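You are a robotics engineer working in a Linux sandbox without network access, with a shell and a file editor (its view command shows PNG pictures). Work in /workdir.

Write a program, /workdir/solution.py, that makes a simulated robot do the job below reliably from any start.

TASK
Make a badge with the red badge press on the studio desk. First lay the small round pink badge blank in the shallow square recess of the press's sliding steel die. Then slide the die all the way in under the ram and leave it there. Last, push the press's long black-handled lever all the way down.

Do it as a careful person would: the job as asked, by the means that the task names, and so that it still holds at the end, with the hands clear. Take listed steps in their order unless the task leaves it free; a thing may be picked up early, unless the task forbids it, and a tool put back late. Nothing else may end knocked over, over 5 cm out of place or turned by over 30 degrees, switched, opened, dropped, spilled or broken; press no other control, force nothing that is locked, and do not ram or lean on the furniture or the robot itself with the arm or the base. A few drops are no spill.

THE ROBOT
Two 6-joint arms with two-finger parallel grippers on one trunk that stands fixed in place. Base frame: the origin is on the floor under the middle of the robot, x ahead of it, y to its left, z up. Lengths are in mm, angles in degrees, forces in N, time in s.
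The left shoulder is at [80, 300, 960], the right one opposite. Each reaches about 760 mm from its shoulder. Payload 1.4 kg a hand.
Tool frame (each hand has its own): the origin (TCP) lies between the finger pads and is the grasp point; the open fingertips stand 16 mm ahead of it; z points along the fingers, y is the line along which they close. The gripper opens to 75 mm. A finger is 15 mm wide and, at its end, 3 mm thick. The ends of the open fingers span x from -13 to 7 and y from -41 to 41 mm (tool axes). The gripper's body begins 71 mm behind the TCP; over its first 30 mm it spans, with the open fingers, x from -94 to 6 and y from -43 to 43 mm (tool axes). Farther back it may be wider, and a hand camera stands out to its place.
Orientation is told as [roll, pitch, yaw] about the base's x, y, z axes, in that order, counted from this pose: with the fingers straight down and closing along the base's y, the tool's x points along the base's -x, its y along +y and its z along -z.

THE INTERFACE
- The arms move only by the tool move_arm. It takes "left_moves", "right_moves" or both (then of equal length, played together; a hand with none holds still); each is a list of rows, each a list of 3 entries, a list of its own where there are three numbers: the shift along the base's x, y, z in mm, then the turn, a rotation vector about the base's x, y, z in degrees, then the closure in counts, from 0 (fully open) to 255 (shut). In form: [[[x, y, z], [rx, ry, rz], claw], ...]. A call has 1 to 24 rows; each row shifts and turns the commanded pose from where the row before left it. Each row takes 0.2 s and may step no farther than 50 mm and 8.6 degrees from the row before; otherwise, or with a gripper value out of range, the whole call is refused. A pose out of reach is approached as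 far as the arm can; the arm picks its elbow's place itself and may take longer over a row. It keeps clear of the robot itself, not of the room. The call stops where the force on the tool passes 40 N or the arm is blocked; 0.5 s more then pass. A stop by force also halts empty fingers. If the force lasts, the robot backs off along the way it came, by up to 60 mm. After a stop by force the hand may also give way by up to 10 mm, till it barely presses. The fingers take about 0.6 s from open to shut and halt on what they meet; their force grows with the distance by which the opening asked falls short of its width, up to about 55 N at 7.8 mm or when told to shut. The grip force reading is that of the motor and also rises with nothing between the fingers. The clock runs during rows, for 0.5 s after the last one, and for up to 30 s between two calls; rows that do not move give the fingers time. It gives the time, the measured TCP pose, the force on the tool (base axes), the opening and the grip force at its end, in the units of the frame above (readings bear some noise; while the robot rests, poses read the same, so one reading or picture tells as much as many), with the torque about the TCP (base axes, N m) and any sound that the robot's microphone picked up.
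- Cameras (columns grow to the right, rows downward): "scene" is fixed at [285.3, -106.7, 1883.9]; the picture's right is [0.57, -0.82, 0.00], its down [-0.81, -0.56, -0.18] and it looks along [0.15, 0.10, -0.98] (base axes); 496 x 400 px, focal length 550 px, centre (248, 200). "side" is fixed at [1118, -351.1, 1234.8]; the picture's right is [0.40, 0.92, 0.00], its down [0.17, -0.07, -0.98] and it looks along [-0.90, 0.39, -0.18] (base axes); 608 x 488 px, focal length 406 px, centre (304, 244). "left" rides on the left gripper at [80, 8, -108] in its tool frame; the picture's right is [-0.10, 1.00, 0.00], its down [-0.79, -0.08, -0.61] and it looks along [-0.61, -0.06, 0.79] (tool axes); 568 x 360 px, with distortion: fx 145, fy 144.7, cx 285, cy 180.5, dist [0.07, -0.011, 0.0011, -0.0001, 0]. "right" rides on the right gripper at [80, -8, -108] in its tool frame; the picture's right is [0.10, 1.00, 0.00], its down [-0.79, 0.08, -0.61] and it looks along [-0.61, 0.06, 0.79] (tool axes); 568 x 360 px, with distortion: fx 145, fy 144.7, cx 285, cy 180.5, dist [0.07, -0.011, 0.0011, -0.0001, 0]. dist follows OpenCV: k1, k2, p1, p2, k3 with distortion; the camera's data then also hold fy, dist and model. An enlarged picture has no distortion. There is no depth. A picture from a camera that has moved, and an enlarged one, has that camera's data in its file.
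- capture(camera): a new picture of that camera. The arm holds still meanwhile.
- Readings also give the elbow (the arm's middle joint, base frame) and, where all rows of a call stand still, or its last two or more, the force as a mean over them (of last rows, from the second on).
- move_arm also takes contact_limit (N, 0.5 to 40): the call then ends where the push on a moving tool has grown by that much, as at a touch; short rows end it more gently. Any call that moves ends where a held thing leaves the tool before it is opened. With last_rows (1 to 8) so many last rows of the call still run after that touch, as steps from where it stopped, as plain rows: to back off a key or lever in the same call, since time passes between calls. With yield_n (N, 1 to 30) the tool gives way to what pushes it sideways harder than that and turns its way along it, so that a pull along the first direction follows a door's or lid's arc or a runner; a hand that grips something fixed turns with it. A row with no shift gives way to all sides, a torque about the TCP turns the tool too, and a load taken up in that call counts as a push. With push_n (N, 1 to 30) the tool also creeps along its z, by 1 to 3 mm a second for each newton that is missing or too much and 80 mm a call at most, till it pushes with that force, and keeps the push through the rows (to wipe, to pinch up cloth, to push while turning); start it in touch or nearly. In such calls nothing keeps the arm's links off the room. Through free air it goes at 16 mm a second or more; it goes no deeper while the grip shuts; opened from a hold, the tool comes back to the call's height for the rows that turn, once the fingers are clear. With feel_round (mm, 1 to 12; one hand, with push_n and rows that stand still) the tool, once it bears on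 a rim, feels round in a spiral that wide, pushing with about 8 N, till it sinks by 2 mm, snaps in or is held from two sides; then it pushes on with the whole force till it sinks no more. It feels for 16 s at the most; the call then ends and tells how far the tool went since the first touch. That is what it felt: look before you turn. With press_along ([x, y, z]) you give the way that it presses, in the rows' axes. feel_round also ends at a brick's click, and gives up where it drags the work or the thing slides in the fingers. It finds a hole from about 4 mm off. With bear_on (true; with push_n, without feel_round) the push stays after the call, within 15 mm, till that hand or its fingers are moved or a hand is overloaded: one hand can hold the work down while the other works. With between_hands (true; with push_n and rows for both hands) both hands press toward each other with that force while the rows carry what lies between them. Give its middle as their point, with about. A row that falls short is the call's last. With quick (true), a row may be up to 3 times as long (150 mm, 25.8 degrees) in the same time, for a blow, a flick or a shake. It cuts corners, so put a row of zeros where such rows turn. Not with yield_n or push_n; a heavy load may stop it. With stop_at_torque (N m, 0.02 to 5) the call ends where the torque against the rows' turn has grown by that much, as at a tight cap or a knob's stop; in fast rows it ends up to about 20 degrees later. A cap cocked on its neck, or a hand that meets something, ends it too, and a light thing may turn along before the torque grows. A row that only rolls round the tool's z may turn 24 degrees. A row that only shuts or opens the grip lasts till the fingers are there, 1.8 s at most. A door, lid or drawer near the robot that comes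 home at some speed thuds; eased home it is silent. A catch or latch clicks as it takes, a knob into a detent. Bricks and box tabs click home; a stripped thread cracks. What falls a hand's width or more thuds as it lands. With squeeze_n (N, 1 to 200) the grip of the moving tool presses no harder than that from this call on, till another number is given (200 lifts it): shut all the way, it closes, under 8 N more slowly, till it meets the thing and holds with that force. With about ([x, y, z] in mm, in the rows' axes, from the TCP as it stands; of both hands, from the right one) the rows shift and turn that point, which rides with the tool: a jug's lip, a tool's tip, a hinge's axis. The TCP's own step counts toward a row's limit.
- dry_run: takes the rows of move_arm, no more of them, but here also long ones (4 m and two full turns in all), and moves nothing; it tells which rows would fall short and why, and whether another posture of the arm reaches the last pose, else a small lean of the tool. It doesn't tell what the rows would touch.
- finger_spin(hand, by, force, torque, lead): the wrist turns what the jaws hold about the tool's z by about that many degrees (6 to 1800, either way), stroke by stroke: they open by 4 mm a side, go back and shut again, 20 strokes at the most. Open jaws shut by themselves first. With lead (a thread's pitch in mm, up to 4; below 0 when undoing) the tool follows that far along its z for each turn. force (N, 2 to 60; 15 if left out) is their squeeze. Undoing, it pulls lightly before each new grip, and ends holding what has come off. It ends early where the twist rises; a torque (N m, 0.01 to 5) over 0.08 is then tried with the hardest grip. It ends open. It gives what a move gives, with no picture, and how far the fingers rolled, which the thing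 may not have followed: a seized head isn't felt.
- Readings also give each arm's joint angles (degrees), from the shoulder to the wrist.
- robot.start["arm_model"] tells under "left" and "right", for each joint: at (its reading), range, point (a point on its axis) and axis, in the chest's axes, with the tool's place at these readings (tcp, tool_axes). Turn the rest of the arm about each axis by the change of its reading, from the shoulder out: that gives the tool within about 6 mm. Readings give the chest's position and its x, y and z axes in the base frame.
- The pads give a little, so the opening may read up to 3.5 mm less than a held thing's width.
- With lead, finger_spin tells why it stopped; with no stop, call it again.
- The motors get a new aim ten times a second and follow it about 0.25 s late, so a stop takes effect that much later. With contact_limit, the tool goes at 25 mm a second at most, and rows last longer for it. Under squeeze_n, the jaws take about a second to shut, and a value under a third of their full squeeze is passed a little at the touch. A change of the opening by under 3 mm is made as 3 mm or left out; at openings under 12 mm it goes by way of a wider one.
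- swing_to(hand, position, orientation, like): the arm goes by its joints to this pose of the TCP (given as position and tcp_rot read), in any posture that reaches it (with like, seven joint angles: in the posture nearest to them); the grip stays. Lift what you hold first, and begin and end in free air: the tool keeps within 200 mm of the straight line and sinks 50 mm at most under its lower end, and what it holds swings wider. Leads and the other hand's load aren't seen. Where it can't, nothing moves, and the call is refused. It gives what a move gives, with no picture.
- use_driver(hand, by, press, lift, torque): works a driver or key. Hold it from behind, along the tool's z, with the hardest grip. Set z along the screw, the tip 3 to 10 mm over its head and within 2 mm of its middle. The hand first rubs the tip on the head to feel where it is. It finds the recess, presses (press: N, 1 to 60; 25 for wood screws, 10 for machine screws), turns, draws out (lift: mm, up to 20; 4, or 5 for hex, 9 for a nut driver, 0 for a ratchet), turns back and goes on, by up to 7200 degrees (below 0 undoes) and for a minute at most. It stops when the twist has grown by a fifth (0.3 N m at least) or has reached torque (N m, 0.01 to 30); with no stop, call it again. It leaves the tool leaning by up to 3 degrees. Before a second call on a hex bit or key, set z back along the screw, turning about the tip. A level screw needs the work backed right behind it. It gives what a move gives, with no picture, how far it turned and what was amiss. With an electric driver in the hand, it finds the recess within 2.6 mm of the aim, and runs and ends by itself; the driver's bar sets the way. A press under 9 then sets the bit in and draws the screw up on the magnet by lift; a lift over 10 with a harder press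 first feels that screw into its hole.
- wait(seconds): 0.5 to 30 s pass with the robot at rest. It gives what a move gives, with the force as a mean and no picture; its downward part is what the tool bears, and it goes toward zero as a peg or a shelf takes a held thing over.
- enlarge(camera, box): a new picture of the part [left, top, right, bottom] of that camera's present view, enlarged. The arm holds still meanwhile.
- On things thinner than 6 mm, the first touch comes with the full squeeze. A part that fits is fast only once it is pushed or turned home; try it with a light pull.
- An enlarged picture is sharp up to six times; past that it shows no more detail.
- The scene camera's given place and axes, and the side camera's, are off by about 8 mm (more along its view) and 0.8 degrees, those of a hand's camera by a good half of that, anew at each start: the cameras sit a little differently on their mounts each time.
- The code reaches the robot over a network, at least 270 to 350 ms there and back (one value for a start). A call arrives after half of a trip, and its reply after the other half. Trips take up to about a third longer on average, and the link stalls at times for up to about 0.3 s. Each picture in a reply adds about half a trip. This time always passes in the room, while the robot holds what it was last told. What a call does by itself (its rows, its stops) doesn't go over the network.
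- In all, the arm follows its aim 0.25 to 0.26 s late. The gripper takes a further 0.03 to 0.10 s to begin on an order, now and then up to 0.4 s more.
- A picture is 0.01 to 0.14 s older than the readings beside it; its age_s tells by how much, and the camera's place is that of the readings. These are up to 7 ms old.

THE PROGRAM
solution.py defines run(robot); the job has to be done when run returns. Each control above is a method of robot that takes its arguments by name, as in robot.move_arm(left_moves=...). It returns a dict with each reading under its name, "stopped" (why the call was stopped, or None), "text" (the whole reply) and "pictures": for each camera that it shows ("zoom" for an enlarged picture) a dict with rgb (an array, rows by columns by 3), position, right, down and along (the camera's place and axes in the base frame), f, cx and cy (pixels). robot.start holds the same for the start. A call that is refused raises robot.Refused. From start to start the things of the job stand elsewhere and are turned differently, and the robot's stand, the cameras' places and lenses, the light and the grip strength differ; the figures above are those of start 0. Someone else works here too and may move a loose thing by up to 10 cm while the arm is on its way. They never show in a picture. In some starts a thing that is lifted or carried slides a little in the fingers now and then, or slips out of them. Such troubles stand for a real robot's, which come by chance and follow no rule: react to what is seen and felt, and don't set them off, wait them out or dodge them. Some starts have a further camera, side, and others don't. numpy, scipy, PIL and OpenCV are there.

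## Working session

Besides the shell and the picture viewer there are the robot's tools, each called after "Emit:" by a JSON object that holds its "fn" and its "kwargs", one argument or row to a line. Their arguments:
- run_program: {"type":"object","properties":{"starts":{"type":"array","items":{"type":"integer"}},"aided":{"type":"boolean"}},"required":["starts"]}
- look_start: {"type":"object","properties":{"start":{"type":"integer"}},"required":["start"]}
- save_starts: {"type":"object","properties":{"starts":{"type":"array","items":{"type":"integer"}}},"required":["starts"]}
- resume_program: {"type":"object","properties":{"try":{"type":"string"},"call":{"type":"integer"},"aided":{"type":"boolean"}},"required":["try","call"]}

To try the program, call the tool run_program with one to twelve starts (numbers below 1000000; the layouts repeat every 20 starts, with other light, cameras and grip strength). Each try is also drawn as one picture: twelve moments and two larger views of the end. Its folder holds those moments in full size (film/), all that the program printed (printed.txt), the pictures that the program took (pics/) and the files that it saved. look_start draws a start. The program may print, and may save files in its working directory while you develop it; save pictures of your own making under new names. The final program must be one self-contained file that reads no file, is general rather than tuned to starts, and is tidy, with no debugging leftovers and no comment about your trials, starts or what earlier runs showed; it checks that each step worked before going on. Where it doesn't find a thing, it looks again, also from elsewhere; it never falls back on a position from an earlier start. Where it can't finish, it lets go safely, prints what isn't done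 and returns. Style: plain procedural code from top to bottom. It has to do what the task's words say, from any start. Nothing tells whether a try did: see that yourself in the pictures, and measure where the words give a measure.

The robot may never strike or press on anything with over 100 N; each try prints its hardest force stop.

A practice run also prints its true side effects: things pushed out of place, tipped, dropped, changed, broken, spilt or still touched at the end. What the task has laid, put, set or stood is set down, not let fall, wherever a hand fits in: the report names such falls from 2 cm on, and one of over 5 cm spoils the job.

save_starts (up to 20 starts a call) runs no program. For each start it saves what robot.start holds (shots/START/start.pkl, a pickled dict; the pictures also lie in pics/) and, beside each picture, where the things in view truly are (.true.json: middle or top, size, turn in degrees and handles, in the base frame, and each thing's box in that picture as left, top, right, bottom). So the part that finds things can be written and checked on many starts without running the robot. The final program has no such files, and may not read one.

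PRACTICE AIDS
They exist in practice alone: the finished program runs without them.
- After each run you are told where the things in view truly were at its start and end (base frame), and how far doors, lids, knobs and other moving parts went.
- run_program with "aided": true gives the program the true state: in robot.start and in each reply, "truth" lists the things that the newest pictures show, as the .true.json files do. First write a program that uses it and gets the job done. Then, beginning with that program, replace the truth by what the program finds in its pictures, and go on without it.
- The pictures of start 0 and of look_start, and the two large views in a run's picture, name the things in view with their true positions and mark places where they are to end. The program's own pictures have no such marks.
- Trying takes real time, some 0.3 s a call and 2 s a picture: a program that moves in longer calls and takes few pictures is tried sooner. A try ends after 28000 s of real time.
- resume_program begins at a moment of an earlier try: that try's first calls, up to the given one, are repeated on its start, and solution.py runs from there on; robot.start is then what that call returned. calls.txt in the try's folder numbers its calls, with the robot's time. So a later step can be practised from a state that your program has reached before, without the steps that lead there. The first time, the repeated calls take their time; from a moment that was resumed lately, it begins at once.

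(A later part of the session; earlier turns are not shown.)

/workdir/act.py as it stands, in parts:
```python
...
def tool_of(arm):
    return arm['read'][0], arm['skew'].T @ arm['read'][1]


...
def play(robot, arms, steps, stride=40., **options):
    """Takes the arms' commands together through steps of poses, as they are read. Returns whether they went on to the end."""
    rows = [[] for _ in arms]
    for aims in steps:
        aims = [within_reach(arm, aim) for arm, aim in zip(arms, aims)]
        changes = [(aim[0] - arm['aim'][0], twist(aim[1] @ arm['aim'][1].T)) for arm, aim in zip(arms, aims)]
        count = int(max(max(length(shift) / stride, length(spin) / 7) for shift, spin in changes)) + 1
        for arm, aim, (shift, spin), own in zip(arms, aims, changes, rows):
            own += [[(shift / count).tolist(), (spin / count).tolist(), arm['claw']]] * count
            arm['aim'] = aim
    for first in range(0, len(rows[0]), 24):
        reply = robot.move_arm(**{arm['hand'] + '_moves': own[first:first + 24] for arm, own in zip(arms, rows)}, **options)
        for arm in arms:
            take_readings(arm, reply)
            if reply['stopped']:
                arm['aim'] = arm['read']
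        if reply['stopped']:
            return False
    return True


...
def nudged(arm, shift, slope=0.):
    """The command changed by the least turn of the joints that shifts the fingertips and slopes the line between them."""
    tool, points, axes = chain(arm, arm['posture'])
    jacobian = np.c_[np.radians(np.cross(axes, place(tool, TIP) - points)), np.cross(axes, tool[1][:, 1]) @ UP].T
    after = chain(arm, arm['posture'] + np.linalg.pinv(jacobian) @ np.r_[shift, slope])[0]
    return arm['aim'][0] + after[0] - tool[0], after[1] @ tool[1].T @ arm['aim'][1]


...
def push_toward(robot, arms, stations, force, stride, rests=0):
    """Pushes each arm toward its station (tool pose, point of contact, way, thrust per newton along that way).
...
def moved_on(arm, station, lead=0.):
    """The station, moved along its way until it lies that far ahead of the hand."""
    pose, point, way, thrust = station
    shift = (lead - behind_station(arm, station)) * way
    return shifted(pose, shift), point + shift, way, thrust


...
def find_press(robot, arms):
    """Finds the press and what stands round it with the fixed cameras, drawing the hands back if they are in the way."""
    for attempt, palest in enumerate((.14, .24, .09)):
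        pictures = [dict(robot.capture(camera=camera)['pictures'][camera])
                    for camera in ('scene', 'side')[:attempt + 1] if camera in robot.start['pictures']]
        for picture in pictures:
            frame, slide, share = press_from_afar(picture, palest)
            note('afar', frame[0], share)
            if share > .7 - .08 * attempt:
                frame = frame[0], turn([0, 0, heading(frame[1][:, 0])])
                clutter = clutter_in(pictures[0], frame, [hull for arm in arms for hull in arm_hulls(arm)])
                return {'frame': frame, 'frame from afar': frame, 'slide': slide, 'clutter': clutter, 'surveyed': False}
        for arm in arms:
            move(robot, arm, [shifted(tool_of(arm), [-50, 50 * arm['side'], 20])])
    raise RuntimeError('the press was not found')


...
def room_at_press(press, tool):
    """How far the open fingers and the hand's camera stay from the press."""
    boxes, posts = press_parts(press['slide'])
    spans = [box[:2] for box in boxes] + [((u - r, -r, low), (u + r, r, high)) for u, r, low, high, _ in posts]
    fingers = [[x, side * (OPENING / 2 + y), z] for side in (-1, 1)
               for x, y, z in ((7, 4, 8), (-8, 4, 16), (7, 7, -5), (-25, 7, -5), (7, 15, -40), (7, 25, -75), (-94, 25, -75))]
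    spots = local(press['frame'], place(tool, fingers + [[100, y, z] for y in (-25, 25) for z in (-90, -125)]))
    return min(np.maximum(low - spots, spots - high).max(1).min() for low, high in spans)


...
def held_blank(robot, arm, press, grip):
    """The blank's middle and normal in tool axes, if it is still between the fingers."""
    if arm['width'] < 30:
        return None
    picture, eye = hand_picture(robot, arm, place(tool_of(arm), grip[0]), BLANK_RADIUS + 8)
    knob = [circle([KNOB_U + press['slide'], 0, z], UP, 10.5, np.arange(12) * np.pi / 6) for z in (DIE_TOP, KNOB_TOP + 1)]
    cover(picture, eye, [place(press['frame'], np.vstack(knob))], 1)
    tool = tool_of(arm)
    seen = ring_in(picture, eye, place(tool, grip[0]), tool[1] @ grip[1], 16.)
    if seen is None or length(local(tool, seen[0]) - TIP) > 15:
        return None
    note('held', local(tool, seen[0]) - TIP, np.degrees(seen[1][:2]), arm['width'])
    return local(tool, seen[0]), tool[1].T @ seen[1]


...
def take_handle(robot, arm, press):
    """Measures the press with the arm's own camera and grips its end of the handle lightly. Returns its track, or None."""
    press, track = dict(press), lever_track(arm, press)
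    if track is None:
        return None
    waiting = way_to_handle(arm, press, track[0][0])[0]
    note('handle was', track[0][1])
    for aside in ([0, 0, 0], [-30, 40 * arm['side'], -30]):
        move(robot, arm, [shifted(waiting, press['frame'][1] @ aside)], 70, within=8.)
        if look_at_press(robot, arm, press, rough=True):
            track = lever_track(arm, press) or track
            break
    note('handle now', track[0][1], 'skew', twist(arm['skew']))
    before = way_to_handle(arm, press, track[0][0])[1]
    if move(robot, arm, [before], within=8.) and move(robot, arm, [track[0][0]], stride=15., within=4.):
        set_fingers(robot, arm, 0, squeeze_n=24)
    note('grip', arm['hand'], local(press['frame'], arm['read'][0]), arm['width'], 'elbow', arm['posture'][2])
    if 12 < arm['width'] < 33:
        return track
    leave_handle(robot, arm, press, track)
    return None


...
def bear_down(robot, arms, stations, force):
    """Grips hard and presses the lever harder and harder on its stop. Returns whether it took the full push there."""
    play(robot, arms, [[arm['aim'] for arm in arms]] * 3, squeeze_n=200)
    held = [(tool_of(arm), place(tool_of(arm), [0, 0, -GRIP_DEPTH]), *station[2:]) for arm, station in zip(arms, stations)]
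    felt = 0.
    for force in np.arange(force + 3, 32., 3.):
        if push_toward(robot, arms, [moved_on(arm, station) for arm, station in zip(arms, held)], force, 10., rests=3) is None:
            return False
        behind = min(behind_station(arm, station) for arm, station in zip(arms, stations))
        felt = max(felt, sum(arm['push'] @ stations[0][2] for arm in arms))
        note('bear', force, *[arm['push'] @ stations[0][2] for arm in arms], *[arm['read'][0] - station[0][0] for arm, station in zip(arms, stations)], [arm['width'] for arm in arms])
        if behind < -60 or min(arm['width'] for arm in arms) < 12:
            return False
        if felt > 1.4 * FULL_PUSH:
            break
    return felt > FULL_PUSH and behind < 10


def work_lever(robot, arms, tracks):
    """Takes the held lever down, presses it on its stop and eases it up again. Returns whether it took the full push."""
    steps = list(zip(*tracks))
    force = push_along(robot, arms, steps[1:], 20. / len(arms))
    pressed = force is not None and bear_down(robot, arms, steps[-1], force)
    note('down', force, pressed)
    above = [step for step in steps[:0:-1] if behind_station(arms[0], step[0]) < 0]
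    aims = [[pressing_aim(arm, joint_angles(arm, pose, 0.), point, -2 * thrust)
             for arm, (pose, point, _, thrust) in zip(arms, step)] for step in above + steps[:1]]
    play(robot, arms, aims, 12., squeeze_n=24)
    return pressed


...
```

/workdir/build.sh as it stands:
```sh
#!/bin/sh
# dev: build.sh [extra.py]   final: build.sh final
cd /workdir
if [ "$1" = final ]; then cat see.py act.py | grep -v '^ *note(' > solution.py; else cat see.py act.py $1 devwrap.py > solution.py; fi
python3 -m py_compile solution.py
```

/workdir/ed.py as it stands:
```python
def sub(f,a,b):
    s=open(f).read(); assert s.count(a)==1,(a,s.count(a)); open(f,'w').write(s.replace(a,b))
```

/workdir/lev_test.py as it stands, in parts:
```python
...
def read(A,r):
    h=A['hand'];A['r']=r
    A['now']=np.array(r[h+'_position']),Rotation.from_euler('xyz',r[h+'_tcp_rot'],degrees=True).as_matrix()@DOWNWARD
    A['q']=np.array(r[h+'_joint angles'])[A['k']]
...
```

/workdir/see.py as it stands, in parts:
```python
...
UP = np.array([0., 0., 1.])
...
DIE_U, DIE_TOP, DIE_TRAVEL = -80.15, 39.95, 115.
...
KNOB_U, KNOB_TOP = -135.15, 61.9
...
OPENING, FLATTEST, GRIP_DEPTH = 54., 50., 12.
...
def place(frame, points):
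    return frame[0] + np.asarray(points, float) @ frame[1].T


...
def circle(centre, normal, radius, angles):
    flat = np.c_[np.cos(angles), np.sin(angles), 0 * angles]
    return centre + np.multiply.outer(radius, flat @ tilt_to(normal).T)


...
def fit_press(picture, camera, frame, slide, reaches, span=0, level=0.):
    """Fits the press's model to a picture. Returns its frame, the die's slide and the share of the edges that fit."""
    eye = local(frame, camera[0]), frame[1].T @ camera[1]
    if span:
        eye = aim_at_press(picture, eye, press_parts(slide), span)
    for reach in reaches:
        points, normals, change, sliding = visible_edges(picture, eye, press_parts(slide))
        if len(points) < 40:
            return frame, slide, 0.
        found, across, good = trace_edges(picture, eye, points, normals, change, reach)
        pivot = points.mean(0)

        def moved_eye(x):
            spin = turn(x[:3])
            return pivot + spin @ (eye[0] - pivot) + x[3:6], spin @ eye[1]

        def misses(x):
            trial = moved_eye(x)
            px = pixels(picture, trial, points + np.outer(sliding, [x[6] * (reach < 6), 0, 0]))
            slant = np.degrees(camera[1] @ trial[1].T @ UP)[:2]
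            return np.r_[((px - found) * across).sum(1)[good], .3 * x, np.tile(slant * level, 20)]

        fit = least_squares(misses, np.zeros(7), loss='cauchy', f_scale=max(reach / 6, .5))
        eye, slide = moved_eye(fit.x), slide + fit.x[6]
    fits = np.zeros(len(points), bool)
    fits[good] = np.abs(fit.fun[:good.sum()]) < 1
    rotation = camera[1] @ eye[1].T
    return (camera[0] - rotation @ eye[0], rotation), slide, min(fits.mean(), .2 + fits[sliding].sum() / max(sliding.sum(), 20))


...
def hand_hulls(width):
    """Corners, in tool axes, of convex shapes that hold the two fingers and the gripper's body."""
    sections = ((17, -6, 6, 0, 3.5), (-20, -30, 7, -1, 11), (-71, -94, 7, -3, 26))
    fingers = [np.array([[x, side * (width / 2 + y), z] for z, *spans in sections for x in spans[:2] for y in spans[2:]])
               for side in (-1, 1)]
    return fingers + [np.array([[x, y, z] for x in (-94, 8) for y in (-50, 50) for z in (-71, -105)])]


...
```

```bash
cd /workdir && cat > e5.py <<'E'
from ed import sub
sub('see.py', '''    return (camera[0] - rotation @ eye[0], rotation), slide, min(fits.mean(), .2 + fits[sliding].sum() / max(sliding.sum(), 20))
''', '''    share = min(fits.mean(), .2 + fits[sliding].sum() / max(sliding.sum(), 20))
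    return (camera[0] - rotation @ eye[0], rotation), slide, share
''')
sub('see.py', '''    fingers = [np.array([[x, side * (width / 2 + y), z] for z, *spans in sections for x in spans[:2] for y in spans[2:]])
               for side in (-1, 1)]
''', '''    fingers = [np.array([[x, side * (width / 2 + y), z] for z, *spans in sections
                         for x in spans[:2] for y in spans[2:]]) for side in (-1, 1)]
''')
sub('act.py', '''    """Takes the arms' commands together through steps of poses, as they are read. Returns whether they went on to the end."""''',
 '''    """Takes the arms' commands together through steps of poses, as they are read. Returns whether none stopped."""''')
sub('act.py', '''        reply = robot.move_arm(**{arm['hand'] + '_moves': own[first:first + 24] for arm, own in zip(arms, rows)}, **options)
''', '''        moves = {arm['hand'] + '_moves': own[first:first + 24] for arm, own in zip(arms, rows)}
        reply = robot.move_arm(**moves, **options)
''')
sub('act.py', '''    """The command changed by the least turn of the joints that shifts the fingertips and slopes the line between them."""''',
 '''    """The command after the least turn of the joints that shifts the fingertips and slopes the line between them."""''')
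sub('act.py', '''    """Finds the press and what stands round it with the fixed cameras, drawing the hands back if they are in the way."""''',
 '''    """Finds the press and what stands round it with the fixed cameras, drawing back hands that may hide it."""''')
sub('act.py', '''    fingers = [[x, side * (OPENING / 2 + y), z] for side in (-1, 1)
               for x, y, z in ((7, 4, 8), (-8, 4, 16), (7, 7, -5), (-25, 7, -5), (7, 15, -40), (7, 25, -75), (-94, 25, -75))]
''', '''    corners = (7, 4, 8), (-8, 4, 16), (7, 7, -5), (-25, 7, -5), (7, 15, -40), (7, 25, -75), (-94, 25, -75)
    fingers = [[x, side * (OPENING / 2 + y), z] for side in (-1, 1) for x, y, z in corners]
''')
sub('act.py', '''    knob = [circle([KNOB_U + press['slide'], 0, z], UP, 10.5, np.arange(12) * np.pi / 6) for z in (DIE_TOP, KNOB_TOP + 1)]
''', '''    knob = [circle([KNOB_U + press['slide'], 0, z], UP, 10.5, np.arange(12) * np.pi / 6)
            for z in (DIE_TOP, KNOB_TOP + 1)]
''')
sub('act.py', '''    """Measures the press with the arm's own camera and grips its end of the handle lightly. Returns its track, or None."""''',
 '''    """Measures the press with the arm's own camera and grips its end of the handle. Returns its track, or None."""''')
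sub('act.py', '''    held = [(tool_of(arm), place(tool_of(arm), [0, 0, -GRIP_DEPTH]), *station[2:]) for arm, station in zip(arms, stations)]
''', '''    held = [(tool_of(arm), place(tool_of(arm), [0, 0, -GRIP_DEPTH]), way, thrust)
            for arm, (_, _, way, thrust) in zip(arms, stations)]
''')
sub('act.py', '''        if push_toward(robot, arms, [moved_on(arm, station) for arm, station in zip(arms, held)], force, 10., rests=3) is None:
''', '''        held = [moved_on(arm, station) for arm, station in zip(arms, held)]
        if push_toward(robot, arms, held, force, 10., rests=3) is None:
''')
sub('act.py', '''    """Takes the held lever down, presses it on its stop and eases it up again. Returns whether it took the full push."""''',
 '''    """Takes the held lever down, presses it home and eases it up again. Returns whether it took the full push."""''')
E
python3 e5.py && ./build.sh final && awk 'length>120{print FNR": "$0}' solution.py; sed -n '/^def lever_station/,$p' solution.py
```

```text
def lever_station(arm, press, rise):
    """The station of a hand on its end of the lever's handle; None if it is out of reach.

    The leading hand comes from the front; the other one comes from the side and leans away from it, toward the pivot.
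    The thrust leans toward the line from the wrist to the handle, which spares the wrist's weak joints."""
    frame, side, swing = press['frame'], arm['side'], .6 * (rise - LEVER_DOWN)
    cosine, sine = np.cos(np.radians(rise)), np.sin(np.radians(rise))
    off_stem = side * (36 if arm['leads'] else 43)
    handle = place(frame, [PIVOT_U - LEVER_LENGTH * cosine, off_stem, PIVOT_Z + LEVER_LENGTH * sine])

    def pose_at(pitch):
        own = leaning(0, pitch, -90 * side) if arm['leads'] else turn([0, 24 - swing, 0]) @ leaning(-90 * side, pitch)
        return handle + GRIP_DEPTH * frame[1] @ own[:, 2], frame[1] @ own

    pitch = least_pitch(arm, pose_at, 36 + swing if arm['leads'] else 42., 100.)
    if pitch is None:
        return None
    pose, way = pose_at(pitch), frame[1] @ [-sine, 0, -cosine]
    line = unit(handle - place(pose, WRIST))
    return pose, handle, way, way + (line @ way) * (line - (line @ way) * way)


def lever_track(arm, press):
    """An arm's stations from the lever's rest to its lowest place; None if one of them is out of reach."""
    stations = [lever_station(arm, press, rise) for rise in np.linspace(LEVER_UP, LEVER_DOWN, 10)]
    return None if any(station is None for station in stations) else stations


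def way_to_handle(arm, press, grip):
    """The poses on the way to a grip on the lever's handle: where the hand waits, and just short of the handle."""
    frame, before = press['frame'], shifted(grip, -75 * grip[1][:, 2])
    if arm['leads']:
        return [shifted(before, frame[1] @ [-70, 0, -70]), before]
    point, yaw = place(frame, [-70, 190 * arm['side'], 230]), heading(-arm['side'] * frame[1][:, 1])
    pitch = least_pitch(arm, lambda pitch: (point, leaning(yaw, pitch)), 10.) or 45.
    return [(point, leaning(yaw, pitch)), shifted(before, 25 * arm['side'] * frame[1][:, 1])]


def take_handle(robot, arm, press):
    """Measures the press with the arm's own camera and grips its end of the handle. Returns its track, or None."""
    press, track = dict(press), lever_track(arm, press)
    if track is None:
        return None
    waiting = way_to_handle(arm, press, track[0][0])[0]
    for aside in ([0, 0, 0], [-30, 40 * arm['side'], -30]):
        move(robot, arm, [shifted(waiting, press['frame'][1] @ aside)], 70, within=8.)
        if look_at_press(robot, arm, press, rough=True):
            track = lever_track(arm, press) or track
            break
    before = way_to_handle(arm, press, track[0][0])[1]
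    if move(robot, arm, [before], within=8.) and move(robot, arm, [track[0][0]], stride=15., within=4.):
        set_fingers(robot, arm, 0, squeeze_n=24)
    if 12 < arm['width'] < 33:
        return track
    leave_handle(robot, arm, press, track)
    return None


def leave_handle(robot, arm, press, track):
    set_fingers(robot, arm, 70 if arm['leads'] else 50, squeeze_n=200)
    waiting, before = way_to_handle(arm, press, track[0][0])
    move(robot, arm, [before, waiting], stride=20.)


def bear_down(robot, arms, stations, force):
    """Grips hard and presses the lever harder and harder on its stop. Returns whether it took the full push there."""
    play(robot, arms, [[arm['aim'] for arm in arms]] * 3, squeeze_n=200)
    held = [(tool_of(arm), place(tool_of(arm), [0, 0, -GRIP_DEPTH]), way, thrust)
            for arm, (_, _, way, thrust) in zip(arms, stations)]
    felt = 0.
    for force in np.arange(force + 3, 32., 3.):
        held = [moved_on(arm, station) for arm, station in zip(arms, held)]
        if push_toward(robot, arms, held, force, 10., rests=3) is None:
            return False
        behind = min(behind_station(arm, station) for arm, station in zip(arms, stations))
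        felt = max(felt, sum(arm['push'] @ stations[0][2] for arm in arms))
        if behind < -60 or min(arm['width'] for arm in arms) < 12:
            return False
        if felt > 1.4 * FULL_PUSH:
            break
    return felt > FULL_PUSH and behind < 10


def work_lever(robot, arms, tracks):
    """Takes the held lever down, presses it home and eases it up again. Returns whether it took the full push."""
    steps = list(zip(*tracks))
    force = push_along(robot, arms, steps[1:], 20. / len(arms))
    pressed = force is not None and bear_down(robot, arms, steps[-1], force)
    above = [step for step in steps[:0:-1] if behind_station(arms[0], step[0]) < 0]
    aims = [[pressing_aim(arm, joint_angles(arm, pose, 0.), point, -2 * thrust)
             for arm, (pose, point, _, thrust) in zip(arms, step)] for step in above + steps[:1]]
    play(robot, arms, aims, 12., squeeze_n=24)
    return pressed


def push_lever(robot, arm, press):
    """Works the lever with both hands, since one soft arm alone is too weak for the crimp, and lets go of it."""
    other = arm['other']
    move(robot, arm, [shifted(tool_of(arm), press['frame'][1] @ [-60, 0, 80])], 70)
    move(robot, other, [shifted(tool_of(other), 70 * UP)], 70)
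    for _ in range(3):
        grips = [(holder, take_handle(robot, holder, press)) for holder in (other, arm)]
        holds = [(holder, track) for holder, track in grips if track is not None]
        pressed = len(holds) > 0 and work_lever(robot, *zip(*holds))
        for holder, track in holds[::-1]:
            leave_handle(robot, holder, press, track)
        if pressed:
            return
    raise RuntimeError('the lever was not felt to take the full push at its lowest place')


# ---------------------------------------------------------------- the job

def choose_arm(robot, arms, press):
    """Takes the arm that faces the press squarely, and draws the other one back if it is in the way."""
    middle, along = press['frame'][0], press['frame'][1][:, 0]
    arm, other = sorted(arms, key=lambda arm: -unit((middle - arm['points'][0]) * [1, 1, 0]) @ along)
    arm['leads'], other['leads'], arm['other'] = True, False, other
    if length(other['read'][0] - middle) < 480:
        move(robot, other, [shifted(tool_of(other), [-110, 170 * other['side'], 25])])
    return arm


def run(robot):
    steps = [(lay_blank, 'laying the blank in the recess'), (slide_die, 'sliding the die in'),
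             (push_lever, 'pushing the lever down')]
    arms, arm = [new_arm(robot, hand) for hand in ('left', 'right')], None
    try:
        press = find_press(robot, arms)
        arm = choose_arm(robot, arms, press)
        while steps:
            steps[0][0](robot, arm, press)
            del steps[0]
        print('Done: the blank lies in the recess, the die is in and the lever has been all the way down.')
    except (RuntimeError, robot.Refused) as trouble:
        print('Not done: ' + ', '.join(name for _, name in steps) + f' ({trouble}).')
        if arm is not None:
            set_fingers(robot, arm['other'], 70)
            let_go(robot, arm, press)
```

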